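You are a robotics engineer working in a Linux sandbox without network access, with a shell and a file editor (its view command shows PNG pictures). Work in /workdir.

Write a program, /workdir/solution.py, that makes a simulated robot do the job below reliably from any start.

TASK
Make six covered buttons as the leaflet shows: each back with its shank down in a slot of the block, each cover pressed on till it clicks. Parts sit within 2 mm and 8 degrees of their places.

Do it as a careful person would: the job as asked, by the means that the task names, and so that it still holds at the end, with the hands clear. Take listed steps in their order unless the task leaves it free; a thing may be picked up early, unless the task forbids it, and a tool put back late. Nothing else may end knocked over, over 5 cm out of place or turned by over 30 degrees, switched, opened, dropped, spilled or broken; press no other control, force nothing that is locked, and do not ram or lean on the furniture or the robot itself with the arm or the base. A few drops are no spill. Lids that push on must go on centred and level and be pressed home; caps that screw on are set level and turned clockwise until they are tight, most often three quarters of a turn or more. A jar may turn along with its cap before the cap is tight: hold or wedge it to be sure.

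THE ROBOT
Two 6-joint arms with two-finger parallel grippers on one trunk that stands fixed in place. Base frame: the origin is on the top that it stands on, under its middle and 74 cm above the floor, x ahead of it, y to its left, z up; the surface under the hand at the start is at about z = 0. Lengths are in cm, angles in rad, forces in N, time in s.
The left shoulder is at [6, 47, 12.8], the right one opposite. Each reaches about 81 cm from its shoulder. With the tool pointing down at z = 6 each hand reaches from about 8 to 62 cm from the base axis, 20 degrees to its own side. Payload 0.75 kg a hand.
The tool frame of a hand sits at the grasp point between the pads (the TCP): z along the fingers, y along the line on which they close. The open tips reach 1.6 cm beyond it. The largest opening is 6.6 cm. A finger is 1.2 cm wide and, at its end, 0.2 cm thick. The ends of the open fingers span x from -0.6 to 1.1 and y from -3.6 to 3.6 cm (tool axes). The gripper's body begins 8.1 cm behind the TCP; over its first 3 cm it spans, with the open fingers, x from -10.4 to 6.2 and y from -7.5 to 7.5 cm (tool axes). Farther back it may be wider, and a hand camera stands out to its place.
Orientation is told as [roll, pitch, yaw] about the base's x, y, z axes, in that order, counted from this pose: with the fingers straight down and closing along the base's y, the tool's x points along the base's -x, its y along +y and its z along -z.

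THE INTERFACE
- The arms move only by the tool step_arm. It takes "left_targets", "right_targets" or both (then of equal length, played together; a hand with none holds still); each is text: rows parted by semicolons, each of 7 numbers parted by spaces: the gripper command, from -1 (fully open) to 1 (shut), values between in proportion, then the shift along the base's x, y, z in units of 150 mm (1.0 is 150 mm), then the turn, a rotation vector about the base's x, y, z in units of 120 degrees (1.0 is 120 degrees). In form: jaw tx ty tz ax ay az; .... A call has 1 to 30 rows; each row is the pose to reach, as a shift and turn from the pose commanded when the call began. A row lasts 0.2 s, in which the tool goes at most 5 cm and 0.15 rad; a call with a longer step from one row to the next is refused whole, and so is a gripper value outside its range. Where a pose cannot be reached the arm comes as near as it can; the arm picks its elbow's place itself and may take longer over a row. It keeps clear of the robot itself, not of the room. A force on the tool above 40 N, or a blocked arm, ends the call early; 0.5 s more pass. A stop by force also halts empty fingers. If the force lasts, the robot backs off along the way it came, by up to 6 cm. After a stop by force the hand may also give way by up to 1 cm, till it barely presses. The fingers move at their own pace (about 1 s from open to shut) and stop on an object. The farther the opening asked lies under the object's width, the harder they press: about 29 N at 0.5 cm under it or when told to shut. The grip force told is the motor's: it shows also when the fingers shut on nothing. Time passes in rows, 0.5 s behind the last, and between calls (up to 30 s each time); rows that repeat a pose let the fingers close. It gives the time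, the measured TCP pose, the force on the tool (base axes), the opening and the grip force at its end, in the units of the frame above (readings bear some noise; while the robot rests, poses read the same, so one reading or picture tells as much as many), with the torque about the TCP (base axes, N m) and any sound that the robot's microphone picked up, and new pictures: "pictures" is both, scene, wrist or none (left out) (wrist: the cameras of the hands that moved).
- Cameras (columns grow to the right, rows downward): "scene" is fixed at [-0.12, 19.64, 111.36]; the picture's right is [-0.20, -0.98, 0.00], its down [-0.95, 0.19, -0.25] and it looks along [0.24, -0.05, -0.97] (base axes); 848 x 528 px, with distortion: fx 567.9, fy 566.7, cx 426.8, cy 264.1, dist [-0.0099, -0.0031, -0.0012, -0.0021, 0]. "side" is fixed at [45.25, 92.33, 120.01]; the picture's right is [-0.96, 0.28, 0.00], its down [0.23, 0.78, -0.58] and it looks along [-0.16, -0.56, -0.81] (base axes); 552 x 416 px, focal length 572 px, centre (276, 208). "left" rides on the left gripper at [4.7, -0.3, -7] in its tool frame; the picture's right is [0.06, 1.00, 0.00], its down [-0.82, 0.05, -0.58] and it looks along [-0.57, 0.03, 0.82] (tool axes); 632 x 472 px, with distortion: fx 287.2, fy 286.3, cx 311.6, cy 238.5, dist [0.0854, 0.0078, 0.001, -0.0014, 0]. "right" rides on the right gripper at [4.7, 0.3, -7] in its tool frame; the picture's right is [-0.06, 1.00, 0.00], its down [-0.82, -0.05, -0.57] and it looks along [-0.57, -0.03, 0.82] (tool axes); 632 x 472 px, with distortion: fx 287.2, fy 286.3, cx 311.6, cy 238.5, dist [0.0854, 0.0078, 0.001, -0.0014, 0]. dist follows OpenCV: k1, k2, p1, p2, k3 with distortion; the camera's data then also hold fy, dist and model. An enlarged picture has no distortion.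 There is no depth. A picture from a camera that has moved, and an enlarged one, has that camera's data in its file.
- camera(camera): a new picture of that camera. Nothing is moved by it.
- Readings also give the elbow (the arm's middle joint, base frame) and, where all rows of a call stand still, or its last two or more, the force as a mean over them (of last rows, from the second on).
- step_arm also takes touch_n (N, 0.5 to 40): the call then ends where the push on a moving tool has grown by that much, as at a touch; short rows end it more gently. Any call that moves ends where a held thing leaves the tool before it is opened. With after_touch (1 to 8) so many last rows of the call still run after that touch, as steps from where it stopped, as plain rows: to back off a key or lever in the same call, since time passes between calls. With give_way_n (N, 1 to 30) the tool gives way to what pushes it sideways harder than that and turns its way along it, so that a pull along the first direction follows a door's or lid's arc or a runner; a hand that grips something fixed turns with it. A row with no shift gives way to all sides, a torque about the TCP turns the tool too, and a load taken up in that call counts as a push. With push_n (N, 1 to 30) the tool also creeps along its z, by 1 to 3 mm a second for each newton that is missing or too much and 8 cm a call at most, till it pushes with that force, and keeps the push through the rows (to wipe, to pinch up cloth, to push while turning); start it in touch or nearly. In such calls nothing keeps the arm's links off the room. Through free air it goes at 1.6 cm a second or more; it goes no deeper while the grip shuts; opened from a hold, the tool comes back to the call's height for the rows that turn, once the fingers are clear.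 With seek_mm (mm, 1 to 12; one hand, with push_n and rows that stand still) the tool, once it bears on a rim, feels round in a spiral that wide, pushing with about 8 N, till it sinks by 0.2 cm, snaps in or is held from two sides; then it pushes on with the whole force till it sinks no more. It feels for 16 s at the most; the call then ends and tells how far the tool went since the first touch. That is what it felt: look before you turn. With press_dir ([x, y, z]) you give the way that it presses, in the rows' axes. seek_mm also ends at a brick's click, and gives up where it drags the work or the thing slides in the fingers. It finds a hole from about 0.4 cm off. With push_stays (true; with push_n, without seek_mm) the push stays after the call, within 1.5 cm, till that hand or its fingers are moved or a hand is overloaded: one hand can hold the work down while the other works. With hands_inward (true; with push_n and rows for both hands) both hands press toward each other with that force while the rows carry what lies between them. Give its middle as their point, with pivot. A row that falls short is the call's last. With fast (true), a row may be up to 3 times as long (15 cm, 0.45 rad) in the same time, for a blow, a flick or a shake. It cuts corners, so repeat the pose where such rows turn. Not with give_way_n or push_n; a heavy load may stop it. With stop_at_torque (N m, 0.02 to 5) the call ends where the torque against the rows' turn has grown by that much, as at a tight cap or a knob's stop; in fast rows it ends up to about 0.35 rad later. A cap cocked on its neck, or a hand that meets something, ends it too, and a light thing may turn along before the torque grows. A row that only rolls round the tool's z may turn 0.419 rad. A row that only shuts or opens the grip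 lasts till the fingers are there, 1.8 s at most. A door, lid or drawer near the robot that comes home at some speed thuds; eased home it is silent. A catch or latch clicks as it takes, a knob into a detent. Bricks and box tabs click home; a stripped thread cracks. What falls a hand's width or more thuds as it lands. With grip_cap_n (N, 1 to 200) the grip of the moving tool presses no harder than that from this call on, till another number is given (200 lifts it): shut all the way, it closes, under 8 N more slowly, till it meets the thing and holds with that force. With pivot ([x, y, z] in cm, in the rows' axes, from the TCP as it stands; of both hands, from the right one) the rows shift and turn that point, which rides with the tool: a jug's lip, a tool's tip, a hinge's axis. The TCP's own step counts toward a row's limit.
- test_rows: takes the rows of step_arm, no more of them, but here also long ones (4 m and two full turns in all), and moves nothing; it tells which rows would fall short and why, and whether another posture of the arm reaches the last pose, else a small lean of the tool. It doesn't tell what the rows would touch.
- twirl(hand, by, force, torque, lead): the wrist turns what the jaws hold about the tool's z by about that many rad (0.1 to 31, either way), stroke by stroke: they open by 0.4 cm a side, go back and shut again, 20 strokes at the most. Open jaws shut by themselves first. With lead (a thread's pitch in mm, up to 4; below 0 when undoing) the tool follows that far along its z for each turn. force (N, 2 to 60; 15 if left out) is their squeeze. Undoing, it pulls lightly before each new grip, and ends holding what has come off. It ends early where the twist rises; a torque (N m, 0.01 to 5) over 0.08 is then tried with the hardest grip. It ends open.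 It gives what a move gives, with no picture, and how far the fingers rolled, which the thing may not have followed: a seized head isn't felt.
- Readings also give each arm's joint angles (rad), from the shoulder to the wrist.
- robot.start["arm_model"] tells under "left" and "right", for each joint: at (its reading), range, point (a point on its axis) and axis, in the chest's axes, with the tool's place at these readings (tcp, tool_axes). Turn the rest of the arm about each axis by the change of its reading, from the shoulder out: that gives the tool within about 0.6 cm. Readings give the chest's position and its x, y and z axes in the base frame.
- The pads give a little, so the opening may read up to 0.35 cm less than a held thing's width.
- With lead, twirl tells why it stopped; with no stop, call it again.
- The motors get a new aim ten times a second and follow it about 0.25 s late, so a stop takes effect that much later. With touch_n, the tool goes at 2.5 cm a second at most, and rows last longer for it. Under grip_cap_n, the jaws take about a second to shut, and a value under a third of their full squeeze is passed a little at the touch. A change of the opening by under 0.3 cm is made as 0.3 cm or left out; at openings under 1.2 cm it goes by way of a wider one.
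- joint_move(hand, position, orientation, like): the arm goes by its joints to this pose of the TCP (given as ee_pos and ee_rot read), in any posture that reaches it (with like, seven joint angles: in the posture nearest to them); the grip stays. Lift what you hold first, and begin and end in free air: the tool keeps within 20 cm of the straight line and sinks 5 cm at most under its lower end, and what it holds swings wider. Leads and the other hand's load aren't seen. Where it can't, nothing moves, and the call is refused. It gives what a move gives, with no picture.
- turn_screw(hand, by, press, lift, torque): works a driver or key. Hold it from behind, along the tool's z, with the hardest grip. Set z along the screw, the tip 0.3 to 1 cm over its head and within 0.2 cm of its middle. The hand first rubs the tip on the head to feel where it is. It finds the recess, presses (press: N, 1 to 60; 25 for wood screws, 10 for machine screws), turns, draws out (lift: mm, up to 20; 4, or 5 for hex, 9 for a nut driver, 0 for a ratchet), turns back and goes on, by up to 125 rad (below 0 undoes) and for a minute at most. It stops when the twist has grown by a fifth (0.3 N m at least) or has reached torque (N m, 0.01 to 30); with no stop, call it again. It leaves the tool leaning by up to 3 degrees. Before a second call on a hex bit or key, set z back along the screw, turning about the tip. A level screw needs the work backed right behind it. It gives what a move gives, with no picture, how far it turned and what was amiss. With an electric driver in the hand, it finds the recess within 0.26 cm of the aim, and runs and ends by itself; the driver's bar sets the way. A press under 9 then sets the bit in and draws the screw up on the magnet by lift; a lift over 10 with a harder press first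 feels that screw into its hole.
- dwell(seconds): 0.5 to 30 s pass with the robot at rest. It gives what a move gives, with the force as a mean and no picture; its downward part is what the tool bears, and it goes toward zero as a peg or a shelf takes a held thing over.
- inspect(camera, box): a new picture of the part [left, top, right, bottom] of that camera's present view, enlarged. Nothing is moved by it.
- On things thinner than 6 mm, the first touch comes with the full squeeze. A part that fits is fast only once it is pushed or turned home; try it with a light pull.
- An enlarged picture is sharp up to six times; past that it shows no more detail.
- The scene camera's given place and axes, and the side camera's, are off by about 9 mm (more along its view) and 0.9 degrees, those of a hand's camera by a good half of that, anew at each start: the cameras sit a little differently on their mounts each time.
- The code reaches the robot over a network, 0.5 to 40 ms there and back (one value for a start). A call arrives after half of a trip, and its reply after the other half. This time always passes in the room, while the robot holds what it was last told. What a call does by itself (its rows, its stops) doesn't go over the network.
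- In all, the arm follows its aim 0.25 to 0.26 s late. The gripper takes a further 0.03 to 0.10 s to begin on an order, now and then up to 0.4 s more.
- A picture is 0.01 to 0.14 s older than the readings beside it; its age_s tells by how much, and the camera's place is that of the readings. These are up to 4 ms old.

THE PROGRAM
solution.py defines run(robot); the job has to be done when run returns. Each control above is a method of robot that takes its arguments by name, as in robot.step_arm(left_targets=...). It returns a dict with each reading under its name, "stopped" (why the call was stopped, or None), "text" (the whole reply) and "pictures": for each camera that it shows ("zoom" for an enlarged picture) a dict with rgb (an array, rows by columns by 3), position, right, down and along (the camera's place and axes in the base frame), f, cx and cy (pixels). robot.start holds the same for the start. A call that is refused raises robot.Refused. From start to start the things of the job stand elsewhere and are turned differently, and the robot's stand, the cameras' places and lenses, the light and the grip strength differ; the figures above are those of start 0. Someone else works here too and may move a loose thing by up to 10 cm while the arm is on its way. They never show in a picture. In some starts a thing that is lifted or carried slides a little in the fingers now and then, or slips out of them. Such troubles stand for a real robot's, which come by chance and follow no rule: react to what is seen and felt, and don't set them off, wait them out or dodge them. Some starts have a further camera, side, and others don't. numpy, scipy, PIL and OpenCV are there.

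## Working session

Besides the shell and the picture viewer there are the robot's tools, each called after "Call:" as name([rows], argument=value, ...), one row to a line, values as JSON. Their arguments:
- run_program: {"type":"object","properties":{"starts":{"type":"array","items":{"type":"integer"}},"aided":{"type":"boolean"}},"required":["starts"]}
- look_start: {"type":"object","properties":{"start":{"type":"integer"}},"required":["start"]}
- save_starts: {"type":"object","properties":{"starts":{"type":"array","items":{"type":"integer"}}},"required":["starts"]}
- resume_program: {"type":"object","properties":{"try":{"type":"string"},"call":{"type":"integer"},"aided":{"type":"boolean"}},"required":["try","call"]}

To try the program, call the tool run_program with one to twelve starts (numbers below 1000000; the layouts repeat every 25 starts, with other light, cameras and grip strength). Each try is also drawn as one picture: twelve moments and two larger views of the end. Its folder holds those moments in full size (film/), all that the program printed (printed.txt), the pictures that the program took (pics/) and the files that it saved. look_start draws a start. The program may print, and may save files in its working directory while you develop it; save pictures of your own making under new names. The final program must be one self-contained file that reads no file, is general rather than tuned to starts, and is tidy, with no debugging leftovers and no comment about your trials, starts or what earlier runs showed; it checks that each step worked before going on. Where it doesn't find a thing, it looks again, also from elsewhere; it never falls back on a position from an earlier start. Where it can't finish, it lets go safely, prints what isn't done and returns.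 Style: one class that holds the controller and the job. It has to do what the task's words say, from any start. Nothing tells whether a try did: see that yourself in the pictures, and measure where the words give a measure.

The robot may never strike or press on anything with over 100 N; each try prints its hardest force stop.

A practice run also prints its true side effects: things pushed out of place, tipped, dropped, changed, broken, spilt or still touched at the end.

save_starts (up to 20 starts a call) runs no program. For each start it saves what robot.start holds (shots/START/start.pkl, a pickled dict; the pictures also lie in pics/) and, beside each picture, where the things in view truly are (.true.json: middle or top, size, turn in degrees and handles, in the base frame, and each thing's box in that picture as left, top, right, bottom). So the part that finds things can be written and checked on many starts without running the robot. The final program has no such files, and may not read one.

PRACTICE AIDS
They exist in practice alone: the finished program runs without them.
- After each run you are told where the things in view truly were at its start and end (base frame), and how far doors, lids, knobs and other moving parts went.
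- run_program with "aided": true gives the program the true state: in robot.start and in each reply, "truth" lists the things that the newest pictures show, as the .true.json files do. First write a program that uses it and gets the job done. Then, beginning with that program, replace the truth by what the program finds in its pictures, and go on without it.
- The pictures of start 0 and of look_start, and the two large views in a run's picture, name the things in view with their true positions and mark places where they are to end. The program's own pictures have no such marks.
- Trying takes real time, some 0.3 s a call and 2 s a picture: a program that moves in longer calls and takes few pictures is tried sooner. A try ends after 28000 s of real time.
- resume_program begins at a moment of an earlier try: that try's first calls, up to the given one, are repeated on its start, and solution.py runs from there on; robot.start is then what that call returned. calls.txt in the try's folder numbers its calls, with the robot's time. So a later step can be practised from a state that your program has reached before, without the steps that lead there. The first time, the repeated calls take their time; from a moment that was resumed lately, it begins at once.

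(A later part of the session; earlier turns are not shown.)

Call:
run_program(starts=[31000,42101,53204,64305,75406,86507,97609,108719,119821,130922,142023,153124])

```text
start 31000: the program ran to its end; ended at 789 s after 457 calls; force stops 0; side effects: none; picture: runs/026_start31000/film.png
truly, at the start (base frame, cm): large button back middle [16.4, 22.9, 0.8], turned 77.0 degrees; large button back middle [38.1, 41.0, 1.6], turned -3.0 degrees; large button back middle [28.4, 49.9, 1.6], turned -157.0 degrees; small button back middle [38.5, 48.1, 1.6], turned -3.0 degrees; small button back middle [22.7, 25.3, 0.8], turned 64.0 degrees; small button back middle [15.5, 28.5, 0.8], turned -88.0 degrees; blue button cover middle [48.1, -21.7, 0.7], turned 123.0 degrees; yellow button cover middle [20.0, 4.8, 0.7], turned -148.0 degrees; red button cover middle [31.1, -6.2, 1.5], turned 78.0 degrees; green button cover middle [29.4, -17.1, 1.5], turned -94.0 degrees; pink button cover middle [38.0, -10.5, 1.5], turned -94.0 degrees; orange button cover middle [15.5, -8.3, 0.7], turned -144.0 degrees; cover board middle [34.0, -10.2, 0.4], turned -94.0 degrees; button block middle [33.7, 14.0, 1.0], turned -90.0 degrees; button leaflet middle [57.4, 15.2, 13.3], turned -89.0 degrees; back board middle [34.1, 41.2, 0.8], turned -93.0 degrees
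truly, at the end (base frame, cm): large button back middle [36.8, 7.2, 2.0], turned 90.0 degrees; large button back middle [36.8, 14.0, 2.0], turned 90.0 degrees; large button back middle [36.8, 20.9, 2.0], turned -90.0 degrees; small button back middle [30.2, 20.8, 2.0], turned -90.0 degrees; small button back middle [30.2, 7.2, 2.0], turned 90.0 degrees; small button back middle [30.2, 14.0, 2.0], turned -90.0 degrees; blue button cover middle [36.8, 20.9, 2.8], turned -176.0 degrees; yellow button cover middle [36.8, 14.0, 2.8], turned -118.0 degrees; red button cover middle [36.8, 7.2, 2.8], turned 93.0 degrees; green button cover middle [30.2, 20.8, 2.8], turned -36.0 degrees; pink button cover middle [30.2, 14.0, 2.8], turned -50.0 degrees; orange button cover middle [30.2, 7.2, 2.8], turned -129.0 degrees; orange neckerchief middle [36.4, -47.3, 2.0], its own corners [[34.8, -60.5, 0.1], [40.9, -47.4, 0.1], [42.8, -33.0, 0.1], [24.0, -45.4, 0.1]], 24% lying open; back board middle [34.1, 41.1, 0.8], turned -93.0 degrees; yellow t-shirt middle [32.5, 78.0, 2.2], its own corners (two of the hem, then the upper outer ends) [[37.5, 80.4, 0.3], [32.1, 77.4, 0.2], [29.2, 84.2, 0.1], [36.9, 66.5, 0.1]], the middle of its top edge [28.0, 74.5, 0.2], 22% lying open; button block middle [33.7, 14.0, 1.0], turned -90.0 degrees
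All six buttons are made.
855 s real, 94 pictures

start 42101: the program ran to its end; ended at 865 s after 477 calls; force stops 0; side effects: none; picture: runs/026_start42101/film.png
truly, at the start (base frame, cm): large button back middle [32.7, 54.7, 0.8], turned 95.0 degrees; large button back middle [32.7, 39.0, 1.6], turned 0.0 degrees; large button back middle [25.6, 36.9, 1.6], turned -2.0 degrees; small button back middle [32.7, 46.2, 1.6], turned 0.0 degrees; small button back middle [46.0, 46.3, 0.8], turned 18.0 degrees; small button back middle [19.4, 32.4, 0.8], turned -18.0 degrees; blue button cover middle [54.7, -26.0, 0.7], turned 106.0 degrees; yellow button cover middle [12.0, -5.1, 0.7], turned 131.0 degrees; red button cover middle [21.6, -11.9, 1.5], turned -34.0 degrees; green button cover middle [24.7, -18.2, 1.5], turned -90.0 degrees; pink button cover middle [32.7, -11.0, 1.5], turned -90.0 degrees; orange button cover middle [47.0, -16.5, 0.7], turned -153.0 degrees; cover board middle [28.7, -11.0, 0.4], turned -90.0 degrees; button block middle [28.7, 14.0, 1.0], turned -90.0 degrees; back board middle [28.7, 39.0, 0.8], turned -90.0 degrees; button leaflet middle [50.2, 15.2, 13.3], turned -86.0 degrees
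truly, at the end (base frame, cm): large button back middle [31.8, 20.8, 2.0], turned 90.0 degrees; large button back middle [31.8, 14.0, 2.0], turned 90.0 degrees; small button back middle [25.2, 14.0, 2.0], turned 90.0 degrees; small button back middle [25.2, 20.8, 2.0], turned -90.0 degrees; blue button cover middle [31.8, 20.8, 2.8], turned 76.0 degrees; yellow button cover middle [31.8, 14.0, 2.8], turned 145.0 degrees; red button cover middle [31.8, 7.3, 2.8], turned 130.0 degrees; green button cover middle [25.2, 20.8, 2.8], turned 30.0 degrees; pink button cover middle [25.2, 14.0, 2.8], turned -90.0 degrees; orange button cover middle [25.2, 7.2, 2.8], turned -78.0 degrees; orange neckerchief middle [31.4, -47.3, 2.0], its own corners [[29.8, -60.5, 0.1], [35.9, -47.4, 0.1], [37.8, -33.0, 0.1], [19.0, -45.4, 0.1]], 24% lying open; back board middle [28.8, 39.0, 0.8], turned -90.0 degrees; yellow t-shirt middle [27.5, 78.0, 2.2], its own corners (two of the hem, then the upper outer ends) [[32.5, 80.4, 0.3], [27.1, 77.4, 0.2], [24.2, 84.2, 0.1], [31.9, 66.5, 0.1]], the middle of its top edge [23.0, 74.5, 0.2], 22% lying open; button block middle [28.7, 14.0, 1.0], turned -90.0 degrees; button leaflet middle [50.2, 15.2, 13.3], turned -86.0 degrees; cover board middle [28.7, -11.0, 0.4], turned -90.0 degrees
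Setback: the small back is not where it was seen.
All six buttons are made.
990 s real, 108 pictures

start 53204: the program ran to its end; ended at 880 s after 515 calls; force stops 0; side effects: none; picture: runs/026_start53204/film.png
truly, at the start (base frame, cm): large button back middle [43.1, 56.8, 0.8], turned -86.0 degrees; large button back middle [37.7, 39.0, 1.6], turned 0.0 degrees; large button back middle [33.9, 56.5, 0.8], turned -103.0 degrees; small button back middle [37.7, 46.2, 1.6], turned 0.0 degrees; small button back middle [30.2, 29.2, 1.6], turned -58.0 degrees; small button back middle [48.0, 41.3, 0.8], turned -29.0 degrees; blue button cover middle [19.3, -21.0, 0.7], turned -130.0 degrees; yellow button cover middle [36.1, -3.4, 1.5], turned -172.0 degrees; red button cover middle [15.6, -5.4, 0.7], turned -24.0 degrees; green button cover middle [30.6, -20.5, 1.5], turned -90.0 degrees; pink button cover middle [38.6, -13.3, 1.5], turned -90.0 degrees; orange button cover middle [29.4, -13.1, 1.5], turned 32.0 degrees; orange neckerchief middle [36.4, -47.4, 2.0], its own corners [[34.7, -60.5, 0.1], [40.9, -47.5, 0.1], [42.8, -33.0, 0.1], [24.0, -45.4, 0.1]], 24% lying open; back board middle [33.7, 39.0, 0.8], turned -90.0 degrees; cover board middle [34.6, -13.3, 0.4], turned -90.0 degrees; yellow t-shirt middle [32.5, 78.0, 2.2], its own corners (two of the hem, then the upper outer ends) [[37.5, 80.3, 0.3], [32.1, 77.4, 0.2], [29.3, 84.2, 0.1], [36.9, 66.5, 0.1]], the middle of its top edge [28.0, 74.5, 0.2], 22% lying open
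truly, at the end (base frame, cm): large button back middle [36.8, 20.8, 2.0], turned -89.0 degrees; large button back middle [36.8, 7.2, 2.0], turned 90.0 degrees; large button back middle [36.8, 14.0, 2.0], turned -90.0 degrees; small button back middle [30.2, 20.8, 2.0], turned 90.0 degrees; small button back middle [30.2, 7.2, 2.0], turned -90.0 degrees; small button back middle [30.2, 14.0, 2.0], turned 91.0 degrees; blue button cover middle [36.8, 20.8, 2.8], turned -101.0 degrees; yellow button cover middle [36.8, 14.0, 2.8], turned -157.0 degrees; red button cover middle [36.8, 7.2, 2.8], turned 6.0 degrees; green button cover middle [30.2, 20.8, 2.8], turned -31.0 degrees; pink button cover middle [30.2, 14.0, 2.8], turned -76.0 degrees; orange button cover middle [30.2, 7.2, 2.8], turned 77.0 degrees; orange neckerchief middle [36.4, -47.4, 2.0], its own corners [[34.7, -60.5, 0.1], [40.9, -47.5, 0.1], [42.8, -33.0, 0.1], [24.0, -45.4, 0.1]], 24% lying open; back board middle [33.6, 39.0, 0.8], turned -90.0 degrees; yellow t-shirt middle [32.5, 78.0, 2.2], its own corners (two of the hem, then the upper outer ends) [[37.5, 80.3, 0.3], [32.1, 77.4, 0.2], [29.3, 84.2, 0.1], [36.9, 66.5, 0.1]], the middle of its top edge [28.0, 74.5, 0.2], 22% lying open; button block middle [33.7, 14.0, 1.0], turned -90.0 degrees
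Setback: the pink cover is not where it was seen.
All six buttons are made.
962 s real, 107 pictures

start 64305: the program ran to its end; ended at 759 s after 452 calls; force stops 0; side effects: none; picture: runs/026_start64305/film.png
truly, at the start (base frame, cm): large button back middle [25.2, 56.2, 0.8], turned 151.0 degrees; large button back middle [37.7, 44.0, 1.6], turned 0.0 degrees; large button back middle [17.7, 28.6, 0.8], turned -117.0 degrees; small button back middle [37.7, 51.2, 1.6], turned 0.0 degrees; small button back middle [27.7, 33.7, 1.6], turned -102.0 degrees; small button back middle [47.9, 52.2, 0.8], turned 57.0 degrees; blue button cover middle [20.2, 2.6, 0.7], turned -63.0 degrees; yellow button cover middle [19.4, -14.4, 0.7], turned -132.0 degrees; red button cover middle [46.7, -8.9, 0.7], turned 98.0 degrees; green button cover middle [29.7, -13.2, 1.5], turned -90.0 degrees; pink button cover middle [37.7, -6.0, 1.5], turned -90.0 degrees; orange button cover middle [48.2, -16.8, 0.7], turned 22.0 degrees; orange neckerchief middle [36.4, -42.4, 2.0], its own corners [[34.7, -55.5, 0.1], [40.9, -42.5, 0.1], [42.8, -28.0, 0.1], [24.0, -40.4, 0.1]], 24% lying open; back board middle [33.7, 44.0, 0.8], turned -90.0 degrees; button block middle [33.7, 19.0, 1.0], turned -90.0 degrees; button leaflet middle [58.3, 21.7, 13.3], turned -94.0 degrees
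truly, at the end (base frame, cm): large button back middle [36.8, 25.8, 2.0], turned 90.0 degrees; large button back middle [36.8, 19.0, 2.0], turned 90.0 degrees; large button back middle [36.8, 12.2, 2.0], turned -90.0 degrees; small button back middle [30.2, 19.0, 2.0], turned -90.0 degrees; small button back middle [30.2, 12.2, 2.0], turned 90.0 degrees; small button back middle [30.2, 25.8, 2.0], turned 90.0 degrees; blue button cover middle [36.8, 25.8, 2.8], turned -19.0 degrees; yellow button cover middle [36.8, 19.0, 2.8], turned -101.0 degrees; red button cover middle [36.8, 12.2, 2.8], turned -172.0 degrees; green button cover middle [30.2, 25.8, 2.8], turned -59.0 degrees; pink button cover middle [30.2, 19.0, 2.8], turned -78.0 degrees; orange button cover middle [30.2, 12.2, 2.8], turned 65.0 degrees; back board middle [33.7, 44.0, 0.8], turned -90.0 degrees; orange neckerchief middle [36.4, -42.4, 2.0], its own corners [[34.7, -55.5, 0.1], [40.9, -42.5, 0.1], [42.8, -28.0, 0.1], [24.0, -40.4, 0.1]], 24% lying open; button block middle [33.7, 19.0, 1.0], turned -90.0 degrees; button leaflet middle [58.3, 21.7, 13.3], turned -94.0 degrees
All six buttons are made.
809 s real, 93 pictures

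start 75406: the program ran to its end; ended at 841 s after 474 calls; force stops 0; side effects: none; picture: runs/026_start75406/film.png
truly, at the start (base frame, cm): large button back middle [21.1, 39.7, 1.6], turned 67.0 degrees; large button back middle [32.7, 39.0, 1.6], turned 0.0 degrees; large button back middle [37.1, 54.9, 0.8], turned 145.0 degrees; small button back middle [32.7, 46.2, 1.6], turned 0.0 degrees; small button back middle [14.9, 35.1, 0.8], turned -69.0 degrees; small button back middle [43.3, 42.0, 0.8], turned -141.0 degrees; blue button cover middle [20.7, -26.5, 0.7], turned 173.0 degrees; yellow button cover middle [31.9, -1.3, 1.5], turned -167.0 degrees; red button cover middle [12.5, -4.6, 0.7], turned -155.0 degrees; green button cover middle [24.7, -18.2, 1.5], turned -90.0 degrees; pink button cover middle [32.7, -11.0, 1.5], turned -90.0 degrees; orange button cover middle [51.7, -20.1, 0.7], turned 17.0 degrees; cover board middle [28.7, -11.0, 0.4], turned -90.0 degrees; button block middle [28.7, 14.0, 1.0], turned -90.0 degrees; back board middle [28.7, 39.0, 0.8], turned -90.0 degrees; button leaflet middle [49.7, 15.2, 13.3], turned -87.0 degrees
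truly, at the end (base frame, cm): large button back middle [31.8, 14.0, 2.0], turned 90.0 degrees; large button back middle [31.8, 7.2, 2.0], turned 90.0 degrees; large button back middle [31.8, 20.8, 2.0], turned 91.0 degrees; small button back middle [25.2, 20.8, 2.0], turned 90.0 degrees; small button back middle [25.2, 14.0, 2.0], turned 90.0 degrees; blue button cover middle [31.8, 20.8, 2.8], turned -124.0 degrees; yellow button cover middle [31.8, 14.0, 2.8], turned -150.0 degrees; red button cover middle [31.8, 7.2, 2.8], turned -155.0 degrees; green button cover middle [25.2, 20.8, 2.8], turned -45.0 degrees; pink button cover middle [25.2, 14.0, 2.8], turned -45.0 degrees; orange button cover middle [25.2, 7.2, 2.8], turned 65.0 degrees; orange neckerchief middle [31.4, -47.3, 2.0], its own corners [[29.8, -60.5, 0.1], [35.9, -47.4, 0.1], [37.8, -33.0, 0.1], [19.0, -45.4, 0.1]], 24% lying open; back board middle [28.7, 39.0, 0.8], turned -90.0 degrees; yellow t-shirt middle [27.5, 78.0, 2.2], its own corners (two of the hem, then the upper outer ends) [[32.5, 80.4, 0.3], [27.1, 77.4, 0.2], [24.2, 84.2, 0.1], [31.9, 66.5, 0.1]], the middle of its top edge [23.0, 74.5, 0.2], 22% lying open; button block middle [28.7, 14.0, 1.0], turned -90.0 degrees; button leaflet middle [49.7, 15.2, 13.3], turned -87.0 degrees
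All six buttons are made.
931 s real, 97 pictures

start 86507: the program ran to its end; ended at 828 s after 474 calls; force stops 0; side effects: none; picture: runs/026_start86507/film.png
truly, at the start (base frame, cm): large button back middle [31.9, 50.8, 0.8], turned 36.0 degrees; large button back middle [32.7, 34.0, 1.6], turned 0.0 degrees; large button back middle [8.6, 30.9, 0.8], turned -6.0 degrees; small button back middle [32.7, 41.2, 1.6], turned 0.0 degrees; small button back middle [44.2, 37.6, 0.8], turned 159.0 degrees; small button back middle [13.6, 4.5, 0.8], turned -6.0 degrees; blue button cover middle [15.5, -27.4, 0.7], turned 44.0 degrees; yellow button cover middle [14.4, -14.9, 0.7], turned 64.0 degrees; red button cover middle [15.3, -7.2, 0.7], turned 169.0 degrees; green button cover middle [24.8, -23.6, 1.5], turned -92.0 degrees; pink button cover middle [33.1, -16.7, 1.5], turned -92.0 degrees; orange button cover middle [37.1, -9.2, 1.5], turned -178.0 degrees; button block middle [28.7, 9.0, 1.0], turned -90.0 degrees; cover board middle [29.1, -16.5, 0.4], turned -92.0 degrees; button leaflet middle [53.3, 9.7, 13.3], turned -87.0 degrees; back board middle [28.7, 34.0, 0.8], turned -90.0 degrees
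truly, at the end (base frame, cm): large button back middle [31.8, 15.8, 2.0], turned 90.0 degrees; large button back middle [31.8, 2.3, 2.0], turned 90.0 degrees; large button back middle [31.8, 9.0, 2.0], turned 90.0 degrees; small button back middle [25.2, 9.0, 2.0], turned 90.0 degrees; small button back middle [25.2, 15.9, 2.0], turned 90.0 degrees; small button back middle [25.2, 2.2, 2.0], turned 90.0 degrees; blue button cover middle [31.8, 15.8, 2.8], turned 105.0 degrees; yellow button cover middle [31.8, 9.0, 2.8], turned 94.0 degrees; red button cover middle [31.8, 2.3, 2.8], turned -176.0 degrees; green button cover middle [25.2, 15.9, 2.8], turned -47.0 degrees; pink button cover middle [25.2, 9.0, 2.8], turned -47.0 degrees; orange button cover middle [25.2, 2.2, 2.8], turned -132.0 degrees; orange neckerchief middle [31.4, -52.3, 2.0], its own corners [[29.8, -65.5, 0.1], [35.9, -52.4, 0.1], [37.8, -38.0, 0.1], [19.0, -50.4, 0.1]], 24% lying open; back board middle [28.7, 34.0, 0.8], turned -90.0 degrees; yellow t-shirt middle [27.5, 73.0, 2.2], its own corners (two of the hem, then the upper outer ends) [[32.5, 75.4, 0.3], [27.1, 72.4, 0.2], [24.2, 79.2, 0.1], [31.9, 61.5, 0.1]], the middle of its top edge [23.0, 69.5, 0.2], 22% lying open; cover board middle [29.1, -16.5, 0.4], turned -92.0 degrees
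All six buttons are made.
905 s real, 96 pictures

start 97609: the program ran to its end; ended at 1875 s after 866 calls; force stops 0; side effects: none; picture: runs/026_start97609/film.png
truly, at the start (base frame, cm): large button back middle [19.9, 50.3, 0.8], turned 34.0 degrees; large button back middle [37.7, 44.0, 1.6], turned 0.0 degrees; large button back middle [27.3, 54.3, 1.6], turned -136.0 degrees; small button back middle [37.7, 51.2, 1.6], turned 0.0 degrees; small button back middle [50.0, 54.7, 0.8], turned 74.0 degrees; small button back middle [30.2, 62.5, 0.8], turned -26.0 degrees; blue button cover middle [56.5, -16.1, 0.7], turned 62.0 degrees; yellow button cover middle [24.3, -24.5, 0.7], turned -76.0 degrees; red button cover middle [19.2, 0.8, 0.7], turned -64.0 degrees; green button cover middle [30.4, -14.4, 1.5], turned -95.0 degrees; pink button cover middle [39.0, -8.0, 1.5], turned -95.0 degrees; orange button cover middle [19.6, 9.2, 0.7], turned 2.0 degrees; orange neckerchief middle [36.4, -42.4, 2.0], its own corners [[34.7, -55.5, 0.1], [40.9, -42.5, 0.1], [42.8, -28.0, 0.1], [24.0, -40.4, 0.1]], 24% lying open; back board middle [33.7, 44.0, 0.8], turned -90.0 degrees; button block middle [33.7, 19.0, 1.0], turned -90.0 degrees; button leaflet middle [57.6, 18.3, 13.3], turned -87.0 degrees
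truly, at the end (base frame, cm): large button back middle [16.7, 53.4, 0.8], turned 12.0 degrees; large button back middle [36.8, 12.3, 2.0], turned 90.0 degrees; large button back middle [36.8, 19.0, 2.0], turned -91.0 degrees; small button back middle [30.2, 12.2, 2.0], turned -90.0 degrees; small button back middle [30.2, 19.1, 2.0], turned 90.0 degrees; small button back middle [30.2, 25.9, 2.0], turned -90.0 degrees; blue button cover middle [56.5, -16.1, 0.7], turned 62.0 degrees; yellow button cover middle [36.8, 19.0, 2.8], turned -121.0 degrees; red button cover middle [36.8, 12.3, 2.8], turned -33.0 degrees; green button cover middle [30.2, 25.9, 2.8], turned -148.0 degrees; pink button cover middle [30.2, 19.1, 2.8], turned -125.0 degrees; orange button cover middle [30.2, 12.2, 2.8], turned 16.0 degrees; orange neckerchief middle [36.4, -42.4, 2.0], its own corners [[34.7, -55.5, 0.1], [40.9, -42.5, 0.1], [42.8, -28.0, 0.1], [24.0, -40.4, 0.1]], 24% lying open; back board middle [33.8, 44.0, 0.8], turned -90.0 degrees; button block middle [33.7, 19.0, 1.0], turned -90.0 degrees; yellow t-shirt middle [32.5, 83.0, 2.2], its own corners (two of the hem, then the upper outer ends) [[37.5, 85.3, 0.3], [32.1, 82.4, 0.2], [29.3, 89.2, 0.1], [36.9, 71.5, 0.1]], the middle of its top edge [28.0, 79.5, 0.2], 22% lying open
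Setback: the fingers did not close on the large back.
Setback: the fingers did not close on the large back.
Setback: the fingers did not close on the large back.
Setback: the fingers did not close on the large back.
Setback: the fingers did not close on the large back.
Setback: the fingers did not close on the large back.
Setback: the fingers did not close on the large back.
Setback: no clear way for the left hand.
Setback: the fingers did not close on the large back.
Setback: the fingers do not get down beside the yellow cover.
Setback: the fingers did not close on the yellow cover.
Setback: the fingers did not close on the green cover.
Not done: large back (slot 1), blue cover (slot 1)
1956 s real, 300 pictures

start 108719: the program ran to its end; ended at 859 s after 484 calls; force stops 0; side effects: none; picture: runs/026_start108719/film.png
truly, at the start (base frame, cm): large button back middle [52.0, 50.5, 0.8], turned -160.0 degrees; large button back middle [37.7, 39.0, 1.6], turned 0.0 degrees; large button back middle [19.6, 44.7, 0.8], turned 128.0 degrees; small button back middle [37.7, 46.2, 1.6], turned 0.0 degrees; small button back middle [57.9, 43.1, 0.8], turned 82.0 degrees; small button back middle [21.3, 25.8, 0.8], turned -8.0 degrees; blue button cover middle [9.0, -9.9, 0.7], turned 106.0 degrees; yellow button cover middle [33.3, -1.9, 1.5], turned 75.0 degrees; red button cover middle [47.9, -20.9, 0.7], turned -124.0 degrees; green button cover middle [29.7, -18.2, 1.5], turned -90.0 degrees; pink button cover middle [37.7, -11.0, 1.5], turned -90.0 degrees; orange button cover middle [15.2, 4.0, 0.7], turned 176.0 degrees; orange neckerchief middle [36.4, -47.4, 2.0], its own corners [[34.7, -60.5, 0.1], [40.9, -47.5, 0.1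], [42.8, -33.0, 0.1], [24.0, -45.4, 0.1]], 24% lying open; back board middle [33.7, 39.0, 0.8], turned -90.0 degrees; yellow t-shirt middle [32.5, 78.0, 2.2], its own corners (two of the hem, then the upper outer ends) [[37.5, 80.3, 0.3], [32.1, 77.4, 0.2], [29.3, 84.2, 0.1], [36.9, 66.5, 0.1]], the middle of its top edge [28.0, 74.5, 0.2], 22% lying open; button block middle [33.7, 14.0, 1.0], turned -90.0 degrees
truly, at the end (base frame, cm): large button back middle [36.8, 20.7, 2.0], turned -90.0 degrees; large button back middle [36.8, 7.2, 2.0], turned 90.0 degrees; large button back middle [36.8, 14.0, 2.0], turned 90.0 degrees; small button back middle [30.2, 14.0, 2.0], turned 90.0 degrees; small button back middle [30.2, 20.8, 2.0], turned -90.0 degrees; small button back middle [30.2, 7.2, 2.0], turned 90.0 degrees; blue button cover middle [36.8, 20.7, 2.8], turned 151.0 degrees; yellow button cover middle [36.8, 14.0, 2.8], turned 91.0 degrees; red button cover middle [36.8, 7.2, 2.8], turned -79.0 degrees; green button cover middle [30.2, 20.8, 2.8], turned -10.0 degrees; pink button cover middle [30.2, 14.0, 2.8], turned -46.0 degrees; orange button cover middle [30.2, 7.2, 2.8], turned 177.0 degrees; orange neckerchief middle [36.4, -47.4, 2.0], its own corners [[34.7, -60.5, 0.1], [40.9, -47.5, 0.1], [42.8, -33.0, 0.1], [24.0, -45.4, 0.1]], 24% lying open; back board middle [33.7, 39.0, 0.8], turned -90.0 degrees; yellow t-shirt middle [32.5, 78.0, 2.2], its own corners (two of the hem, then the upper outer ends) [[37.5, 80.3, 0.3], [32.1, 77.4, 0.2], [29.3, 84.2, 0.1], [36.9, 66.5, 0.1]], the middle of its top edge [28.0, 74.5, 0.2], 22% lying open; button block middle [33.7, 14.0, 1.0], turned -90.0 degrees
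Setback: the green cover is not where it was seen.
All six buttons are made.
952 s real, 104 pictures

start 119821: the program ran to its end; ended at 899 s after 473 calls; force stops 0; side effects: none; picture: runs/026_start119821/film.png
truly, at the start (base frame, cm): large button back middle [11.2, 32.8, 0.8], turned -97.0 degrees; large button back middle [37.7, 39.0, 1.6], turned 0.0 degrees; large button back middle [20.6, 22.1, 0.8], turned -56.0 degrees; small button back middle [37.7, 46.2, 1.6], turned 0.0 degrees; small button back middle [18.4, 7.0, 0.8], turned -59.0 degrees; small button back middle [22.8, 36.7, 0.8], turned 48.0 degrees; blue button cover middle [52.5, -30.9, 0.7], turned -93.0 degrees; yellow button cover middle [35.4, -3.0, 1.5], turned -18.0 degrees; red button cover middle [40.6, -17.2, 1.5], turned -31.0 degrees; green button cover middle [29.7, -18.2, 1.5], turned -90.0 degrees; pink button cover middle [37.7, -11.0, 1.5], turned -90.0 degrees; orange button cover middle [13.0, -7.6, 0.7], turned -148.0 degrees; cover board middle [33.7, -11.0, 0.4], turned -90.0 degrees; button block middle [33.7, 14.0, 1.0], turned -90.0 degrees; button leaflet middle [56.9, 11.4, 13.3], turned -80.0 degrees; back board middle [33.7, 39.0, 0.8], turned -90.0 degrees
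truly, at the end (base frame, cm): large button back middle [3.3, 27.7, 0.8], turned -73.0 degrees; large button back middle [36.8, 14.0, 2.0], turned 90.0 degrees; large button back middle [36.8, 7.2, 2.0], turned 90.0 degrees; small button back middle [30.2, 20.8, 2.0], turned 90.0 degrees; small button back middle [30.2, 7.2, 2.0], turned 90.0 degrees; small button back middle [30.2, 14.0, 2.0], turned 91.0 degrees; blue button cover middle [52.5, -30.9, 0.7], turned -93.0 degrees; yellow button cover middle [36.8, 14.0, 2.8], turned -4.0 degrees; red button cover middle [36.8, 7.2, 2.8], turned 14.0 degrees; green button cover middle [30.2, 20.8, 2.8], turned -30.0 degrees; pink button cover middle [30.2, 14.0, 2.8], turned -75.0 degrees; orange button cover middle [30.2, 7.2, 2.8], turned -118.0 degrees; orange neckerchief middle [36.4, -47.3, 2.0], its own corners [[34.8, -60.5, 0.1], [40.9, -47.4, 0.1], [42.8, -33.0, 0.1], [24.0, -45.4, 0.1]], 24% lying open; back board middle [33.7, 39.0, 0.8], turned -90.0 degrees; yellow t-shirt middle [32.5, 78.0, 2.2], its own corners (two of the hem, then the upper outer ends) [[37.5, 80.4, 0.3], [32.1, 77.4, 0.2], [29.2, 84.2, 0.1], [36.9, 66.5, 0.1]], the middle of its top edge [28.0, 74.5, 0.2], 22% lying open; button block middle [33.7, 14.0, 1.0], turned -90.0 degrees
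Setback: the large back is not where it was seen.
Setback: no clear way for the left hand.
Setback: no clear way for the left hand.
Setback: no clear way for the left hand.
Setback: no clear way for the left hand.
Setback: no clear way for the left hand.
Setback: no clear way for the left hand.
Setback: no clear way for the left hand.
Not done: large back (slot 1), blue cover (slot 1)
1130 s real, 149 pictures

start 130922: the program ran to its end; ended at 830 s after 492 calls; force stops 0; side effects: none; picture: runs/026_start130922/film.png
truly, at the start (base frame, cm): large button back middle [50.3, 54.4, 0.8], turned -15.0 degrees; large button back middle [37.7, 44.0, 1.6], turned 0.0 degrees; large button back middle [34.6, 64.6, 0.8], turned -50.0 degrees; small button back middle [37.7, 51.2, 1.6], turned 0.0 degrees; small button back middle [20.0, 34.5, 0.8], turned -55.0 degrees; small button back middle [17.8, 4.7, 0.8], turned 143.0 degrees; blue button cover middle [49.3, -22.8, 0.7], turned 99.0 degrees; yellow button cover middle [25.4, 4.4, 1.2], turned 159.0 degrees; red button cover middle [48.7, -11.0, 0.7], turned 140.0 degrees; green button cover middle [29.7, -13.2, 1.5], turned -90.0 degrees; pink button cover middle [37.7, -6.0, 1.5], turned -90.0 degrees; orange button cover middle [17.8, -13.8, 0.7], turned 102.0 degrees; cover board middle [33.7, -6.0, 0.4], turned -90.0 degrees; back board middle [33.7, 44.0, 0.8], turned -90.0 degrees; button block middle [33.7, 19.0, 1.0], turned -90.0 degrees; button leaflet middle [58.2, 19.7, 13.3], turned -103.0 degrees
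truly, at the end (base frame, cm): large button back middle [36.8, 19.0, 2.0], turned -90.0 degrees; large button back middle [36.8, 12.2, 2.0], turned 90.0 degrees; large button back middle [36.8, 25.8, 2.0], turned -90.0 degrees; small button back middle [30.2, 25.8, 2.0], turned -89.0 degrees; small button back middle [30.2, 12.2, 2.0], turned -91.0 degrees; small button back middle [30.2, 19.0, 2.0], turned -90.0 degrees; blue button cover middle [36.8, 25.8, 2.8], turned 174.0 degrees; yellow button cover middle [36.8, 19.0, 2.8], turned 159.0 degrees; red button cover middle [36.8, 12.2, 2.8], turned -130.0 degrees; green button cover middle [30.2, 25.8, 2.8], turned -60.0 degrees; pink button cover middle [30.2, 19.0, 2.8], turned -76.0 degrees; orange button cover middle [30.2, 12.2, 2.8], turned 116.0 degrees; orange neckerchief middle [36.4, -42.4, 2.0], its own corners [[34.7, -55.5, 0.1], [40.9, -42.5, 0.1], [42.8, -28.0, 0.1], [24.0, -40.4, 0.1]], 24% lying open; back board middle [33.7, 44.0, 0.8], turned -90.0 degrees; button block middle [33.7, 19.0, 1.0], turned -90.0 degrees; yellow t-shirt middle [32.5, 83.0, 2.2], its own corners (two of the hem, then the upper outer ends) [[37.5, 85.3, 0.3], [32.1, 82.4, 0.2], [29.3, 89.2, 0.1], [36.9, 71.5, 0.1]], the middle of its top edge [28.0, 79.5, 0.2], 22% lying open
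Setback: the small back is not where it was seen.
All six buttons are made.
926 s real, 104 pictures

start 142023: the program ran to its end; ended at 806 s after 455 calls; force stops 0; side effects: none; picture: runs/026_start142023/film.png
truly, at the start (base frame, cm): large button back middle [45.9, 36.3, 0.8], turned 168.0 degrees; large button back middle [32.7, 34.0, 1.6], turned 0.0 degrees; large button back middle [19.5, 35.7, 0.8], turned 3.0 degrees; small button back middle [32.7, 41.2, 1.6], turned 0.0 degrees; small button back middle [22.1, 51.7, 0.8], turned -20.0 degrees; small button back middle [17.0, 25.3, 0.8], turned 10.0 degrees; blue button cover middle [16.6, -18.0, 0.7], turned 113.0 degrees; yellow button cover middle [15.1, 17.7, 0.7], turned 34.0 degrees; red button cover middle [24.5, -9.5, 1.5], turned 18.0 degrees; green button cover middle [24.7, -23.2, 1.5], turned -90.0 degrees; pink button cover middle [32.7, -16.0, 1.5], turned -90.0 degrees; orange button cover middle [34.6, -6.0, 1.5], turned 92.0 degrees; button leaflet middle [48.9, 11.0, 13.3], turned -91.0 degrees; back board middle [28.7, 34.0, 0.8], turned -90.0 degrees; button block middle [28.7, 9.0, 1.0], turned -90.0 degrees; cover board middle [28.7, -16.0, 0.4], turned -90.0 degrees
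truly, at the end (base frame, cm): large button back middle [31.8, 15.8, 2.0], turned -90.0 degrees; large button back middle [31.8, 2.2, 2.0], turned 90.0 degrees; large button back middle [31.8, 9.0, 2.0], turned 90.0 degrees; small button back middle [25.2, 9.0, 2.0], turned 90.0 degrees; small button back middle [25.2, 15.8, 2.0], turned -90.0 degrees; blue button cover middle [31.8, 15.8, 2.8], turned -157.0 degrees; yellow button cover middle [31.8, 9.0, 2.8], turned 48.0 degrees; red button cover middle [31.8, 2.2, 2.8], turned 33.0 degrees; green button cover middle [25.2, 15.8, 2.8], turned -45.0 degrees; pink button cover middle [25.2, 9.0, 2.8], turned -46.0 degrees; orange button cover middle [25.2, 2.2, 2.8], turned -134.0 degrees; orange neckerchief middle [31.4, -52.4, 2.0], its own corners [[29.7, -65.5, 0.1], [35.9, -52.5, 0.1], [37.8, -38.0, 0.1], [19.0, -50.4, 0.1]], 24% lying open; back board middle [28.7, 34.0, 0.8], turned -90.0 degrees; yellow t-shirt middle [27.5, 73.0, 2.2], its own corners (two of the hem, then the upper outer ends) [[32.5, 75.3, 0.3], [27.1, 72.4, 0.2], [24.3, 79.2, 0.1], [31.9, 61.5, 0.1]], the middle of its top edge [23.0, 69.5, 0.2], 22% lying open; cover board middle [28.7, -16.0, 0.4], turned -90.0 degrees; button leaflet middle [48.9, 11.0, 13.3], turned -91.0 degrees
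All six buttons are made.
896 s real, 94 pictures

start 153124: the program ran to its end; ended at 825 s after 469 calls; force stops 0; side effects: none; picture: runs/026_start153124/film.png
truly, at the start (base frame, cm): large button back middle [27.4, 37.1, 1.6], turned -16.0 degrees; large button back middle [37.7, 39.0, 1.6], turned 0.0 degrees; large button back middle [30.8, 47.8, 1.6], turned 168.0 degrees; small button back middle [37.7, 46.2, 1.6], turned 0.0 degrees; small button back middle [16.2, 29.4, 0.8], turned 180.0 degrees; small button back middle [34.4, 57.2, 0.8], turned 147.0 degrees; blue button cover middle [51.1, -27.8, 0.7], turned 157.0 degrees; yellow button cover middle [18.4, 17.4, 0.7], turned -28.0 degrees; red button cover middle [19.5, 9.4, 0.7], turned -9.0 degrees; green button cover middle [30.4, -17.3, 1.5], turned -92.0 degrees; pink button cover middle [38.6, -10.4, 1.5], turned -92.0 degrees; orange button cover middle [19.1, -4.3, 0.7], turned 23.0 degrees; cover board middle [34.6, -10.3, 0.4], turned -92.0 degrees; button block middle [33.7, 14.0, 1.0], turned -90.0 degrees; back board middle [33.7, 39.0, 0.8], turned -90.0 degrees; button leaflet middle [56.8, 14.7, 13.3], turned -94.0 degrees
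truly, at the end (base frame, cm): large button back middle [36.8, 20.9, 2.0], turned -90.0 degrees; large button back middle [36.8, 7.2, 2.0], turned 90.0 degrees; large button back middle [36.8, 14.0, 2.0], turned 90.0 degrees; small button back middle [30.2, 14.1, 2.0], turned 90.0 degrees; small button back middle [30.2, 7.2, 2.0], turned -90.0 degrees; small button back middle [30.2, 20.8, 2.0], turned 89.0 degrees; blue button cover middle [36.8, 20.9, 2.8], turned -113.0 degrees; yellow button cover middle [36.8, 14.0, 2.8], turned 2.0 degrees; red button cover middle [36.8, 7.2, 2.8], turned 22.0 degrees; green button cover middle [30.2, 20.8, 2.8], turned -32.0 degrees; pink button cover middle [30.2, 14.1, 2.8], turned -47.0 degrees; orange button cover middle [30.2, 7.2, 2.8], turned 39.0 degrees; orange neckerchief middle [36.4, -47.3, 2.0], its own corners [[34.8, -60.5, 0.1], [40.9, -47.4, 0.1], [42.8, -33.0, 0.1], [24.0, -45.4, 0.1]], 24% lying open; back board middle [33.6, 39.0, 0.8], turned -90.0 degrees; yellow t-shirt middle [32.5, 78.0, 2.2], its own corners (two of the hem, then the upper outer ends) [[37.5, 80.4, 0.3], [32.1, 77.4, 0.2], [29.2, 84.2, 0.1], [36.9, 66.5, 0.1]], the middle of its top edge [28.0, 74.5, 0.2], 22% lying open; button block middle [33.7, 14.0, 1.0], turned -90.0 degrees
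Setback: the large back is not where it was seen.
All six buttons are made.
930 s real, 104 pictures
```

```bash
cd /workdir && sed -n 1,75p runs/026_start97609/log.txt | cut -c1-200 | grep -v plan_grasp; echo; grep -n "SETBACK" runs/026_start97609/log.txt | cut -c1-200
```

```text
0 survey() @0s
4  find_block(pic0, (15, -10), (48, 38)) -> [34.29 19.36  1.87]t1y-0 
5  calibrate(left) @10s
8   find_fingers(pic2) -> [ 4.13 -0.55 -6.42]t36y86 
9   find_block(pic3, [27.3  12.38], [41.3  26.38]) -> [33.18 19.84  2.63]t3y1 
9  calibrate(left) ->  [ 0.   0.  -0.7] [ 2.25 -2.54 -1.3 ] [ 4.13 -0.55 -6.42]
10  calibrate(right) @21s
12   find_fingers(pic4) -> [ 4.68  0.57 -6.96]t35y94 
13   find_block(pic5, [26.81 12.76], [40.81 26.76]) -> None 
15   find_fingers(pic6) -> [ 4.69  0.56 -6.96]t35y94 
16   find_block(pic7, [26.81 12.76], [40.81 26.76]) -> [33.96 17.21  0.94]t6y-3 
16  calibrate(right) ->  [-0.75  2.02  0.33] [-5.12 -3.09  3.33] [ 4.69  0.56 -6.96]
20  find_block(pic8, (15, -10), (48, 38)) -> [33.8  19.74  1.94]t1y-0 
27 survey() ->  (yellow cover[ 24.39 -23.4    1.4 ]t0y-0m0.98, red cover[19.3   1.72  1.4 ]t0y-0m0.98, blue cover[ 56.43 -15.27   1.4 ]t0y0m0.97, orange cover[19.8  10.08  1.4 ]t0y-0m0.96, pink cover[
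      TRUTH 
27 do_step(large back, 2) @127s
27  pick(left, large back[37.87 44.64  2.3 ]t0y-90m0.87) @128s
30   glance(left, [37.87 44.64  2.3 ], 8) -> (large back[37.93 44.17  2.38]t2y-90m0.89) 
32   refit(pic17, large back, [37.93 44.17  2.38]t2y-90) -> [37.9  44.19  2.37]t2y-90 
35   nudge(left, [ 0.01  0.01 -0.16]) ->  [37.89 43.84  3.19]t2y-90
36   set_gap(left, 0) ->  3.84 [37.87 43.84  3.04]t2y-90 room 6.2
37  insert(2) @155s
39   refit(pic18, large back, [36.75 13.36  5.16]t3y-0) -> [36.75 13.54  5.28]t3y-0 
39   track_block(pic18) ->  [33.68 19.66  2.  ]t0y-0 [ 0.    0.   -0.82] [ 2.33 -2.2  -1.3 ] held large back[0.33 0.2  0.72]t1y0m0.00
41   refit(pic19, large back, [36.85 12.9   4.08]t0y0) -> [36.85 12.9   4.09]t0y-0 
41   track_block(pic19) ->  [33.7 19.7  2. ]t0y-0 [ 0.    0.   -0.78] [ 2.34 -2.14 -1.31] held large back[0.34 0.19 0.72]t0y0m0.00
42    nudge(left, (-0.04, -0.01, -0.31)) ->  [36.96 12.79  4.45]t1y0
43    nudge(left, (0.13, -0.06, 0)) ->  [36.93 12.78  4.3 ]t1y0
44    nudge(left, (0.16, -0.06, 0.23)) ->  [37.21 12.84  4.48]t1y0
45    nudge(left, (-0.05, -0.09, 0)) ->  [37.13 12.75  4.51]t1y0
46    nudge(left, [-0.  -0.  -0.5], 3) ->  [37.16 12.64  4.11]t1y0
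47    nudge(left, [-0.02  0.07 -0.22]) ->  [37.16 12.67  4.06]t1y0
48    nudge(left, [-0.   -0.   -0.38], 3) ->  [37.14 12.7   3.55]t1y0
48   feel_in(2) -> True 
49   set_gap(left, 5.30) ->  5.34 [37.11 12.71  3.39]t1y0 room 5.9
50  check_slot(large back, 2) @174s
52   track_block(pic20) ->  [33.77 19.73  2.  ]t0y-0 [ 0.    0.   -0.81] [ 2.86 -2.37 -1.31] held None
52   refit(pic20, large back, [36.84 12.92  2.8 ]t0y-0) -> [36.85 12.93  2.77]t1y-0 
52  check_slot(large back, 2) -> -0.03 
52 do_step(large back, 1) @176s
52  pick(left, large back[20.18 50.98  1.5 ]t0y126m0.87) @178s
54   glance(left, [20.18 50.98  1.5 ], 8) -> (large back[27.18 54.41  2.3 ]t25y-46m0.98, large back[19.91 50.14  1.57]t2y123m0.88) 
56   refit(pic22, large back, [19.91 50.14  1.57]t2y123) -> [19.92 50.18  1.59]t2y124 
59   nudge(left, [-0.05  0.01 -0.19]) ->  [20.38 50.23  2.32]t9y4
60   set_gap(left, 0) ->  2.24 [20.38 50.26  2.36]t9y4 room 3.1
61   set_gap(left, 5.30) ->  5.32 [20.35 50.25  2.29]t9y4 room 3.1
62   pick(left, large back[20.18 50.98  1.5 ]t0y126m0.87) SETBACK the fingers did not close on the large back pic22 gaps 5.32 6.6
62 survey() @200s
64  find_block(pic23, (15, -10), (48, 38)) -> [33.8  19.74  1.93]t0y-0 
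71 survey() ->  (yellow cover[ 24.39 -23.4    1.4 ]t0y-0m0.98, red cover[19.3   1.72  1.4 ]t0y-0m0.98, blue cover[ 56.43 -15.27   1.4 ]t0y0m0.97, orange cover[19.8  10.08  1.4 ]t0y-0m0.96, large back[
      TRUTH 
71 do_step(large back, 1) @232s
71  pick(left, large back[27.45 55.22  2.3 ]t0y134m0.89) @233s
73   glance(left, [27.45 55.22  2.3 ], 8) -> (large back[19.19 51.27  1.36]t22y119m0.96, small back[30.38 62.49  1.61]t2y65m0.96, large back[27.37 54.59  2.11]t25y134m0.84) 
75   refit(pic32, large back, [27.37 54.59  2.11]t25y134) -> [27.83 54.61  2.26]t25y133 
78   nudge(left, [ 0.07 -0.08 -0.13]) ->  [27.83 54.66  3.12]t25y-47
79   set_gap(left, 0) ->  3.82 [27.82 54.6   3.07]t25y-47 room 7.5
80  insert(1) @254s
82   refit(pic33, large back, [36.85 20.2   5.11]t2y179) -> [36.7  20.44  5.17]t3y-176 
82   track_block(pic33) ->  [33.63 19.59  2.  ]t0y0 [ 0.    0.   -0.74] [ 2.33 -2.47 -1.3 ] held large back[0.49 0.19 0.74]t3y175m0.00
84   refit(pic34, large back, [36.63 19.43  4.15]t0y-180) -> [36.62 19.43  4.15]t2y-180 
84   track_block(pic34) ->  [33.66 19.56  2.  ]t0y-0 [ 0.    0.   -0.77] [ 2.21 -2.39 -1.3 ] held large back[0.49 0.19 0.74]t2y176m0.00
85    nudge(left, (0.13, 0.11, -0.31)) ->  [37.38 19.48  4.61]t4y-4

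55:62   pick(left, large back[20.18 50.98  1.5 ]t0y126m0.87) SETBACK the fingers did not close on the large back pic22 gaps 5.32 6.6
96:102   pick(left, large back[19.19 51.27  1.36]t22y119m0.96) SETBACK the fingers did not close on the large back pic37 gaps 5.3 6.6
112:121   pick(left, large back[18.99 52.24  1.5 ]t0y115m0.96) SETBACK the fingers did not close on the large back pic47 gaps 5.32 6.6
145:178   pick(left, large back[18.59 51.8   1.72]t24y112m0.93) SETBACK the fingers did not close on the large back pic73 gaps 5.24 6.6
178:235   pick(left, large back[17.93 52.36  1.64]t23y111m0.92) SETBACK the fingers did not close on the large back pic99 gaps 5.28 6.6
210:291   pick(left, large back[17.67 52.83  1.72]t24y112m0.93) SETBACK the fingers did not close on the large back pic125 gaps 5.32 6.6
243:348   pick(left, large back[17.62 52.91  1.72]t24y111m0.93) SETBACK the fingers did not close on the large back pic151 gaps 5.28 6.6
272:397   pick(left, large back[17.44 53.27  1.71]t23y112m0.92) SETBACK no clear way for the left hand pic176 gaps 6.56 6.6
305:455   pick(left, large back[17.44 53.26  1.68]t23y112m0.92) SETBACK the fingers did not close on the large back pic202 gaps 5.26 6.6
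460:610   pick(left, yellow cover[19.65 -7.12  2.02]t0y30m1.00) SETBACK the fingers do not get down beside the yellow cover pic235 gaps 5.86 5.66
481:636   pick(left, yellow cover[20.14 -6.85  1.4 ]t0y-0m0.98) SETBACK the fingers did not close on the yellow cover pic245 gaps 5.76 5.66
641:812   pick(left, green cover[22.52 -5.44  1.9 ]t0y-0m1.00) SETBACK the fingers did not close on the green cover pic277 gaps 4.76 4.68
```

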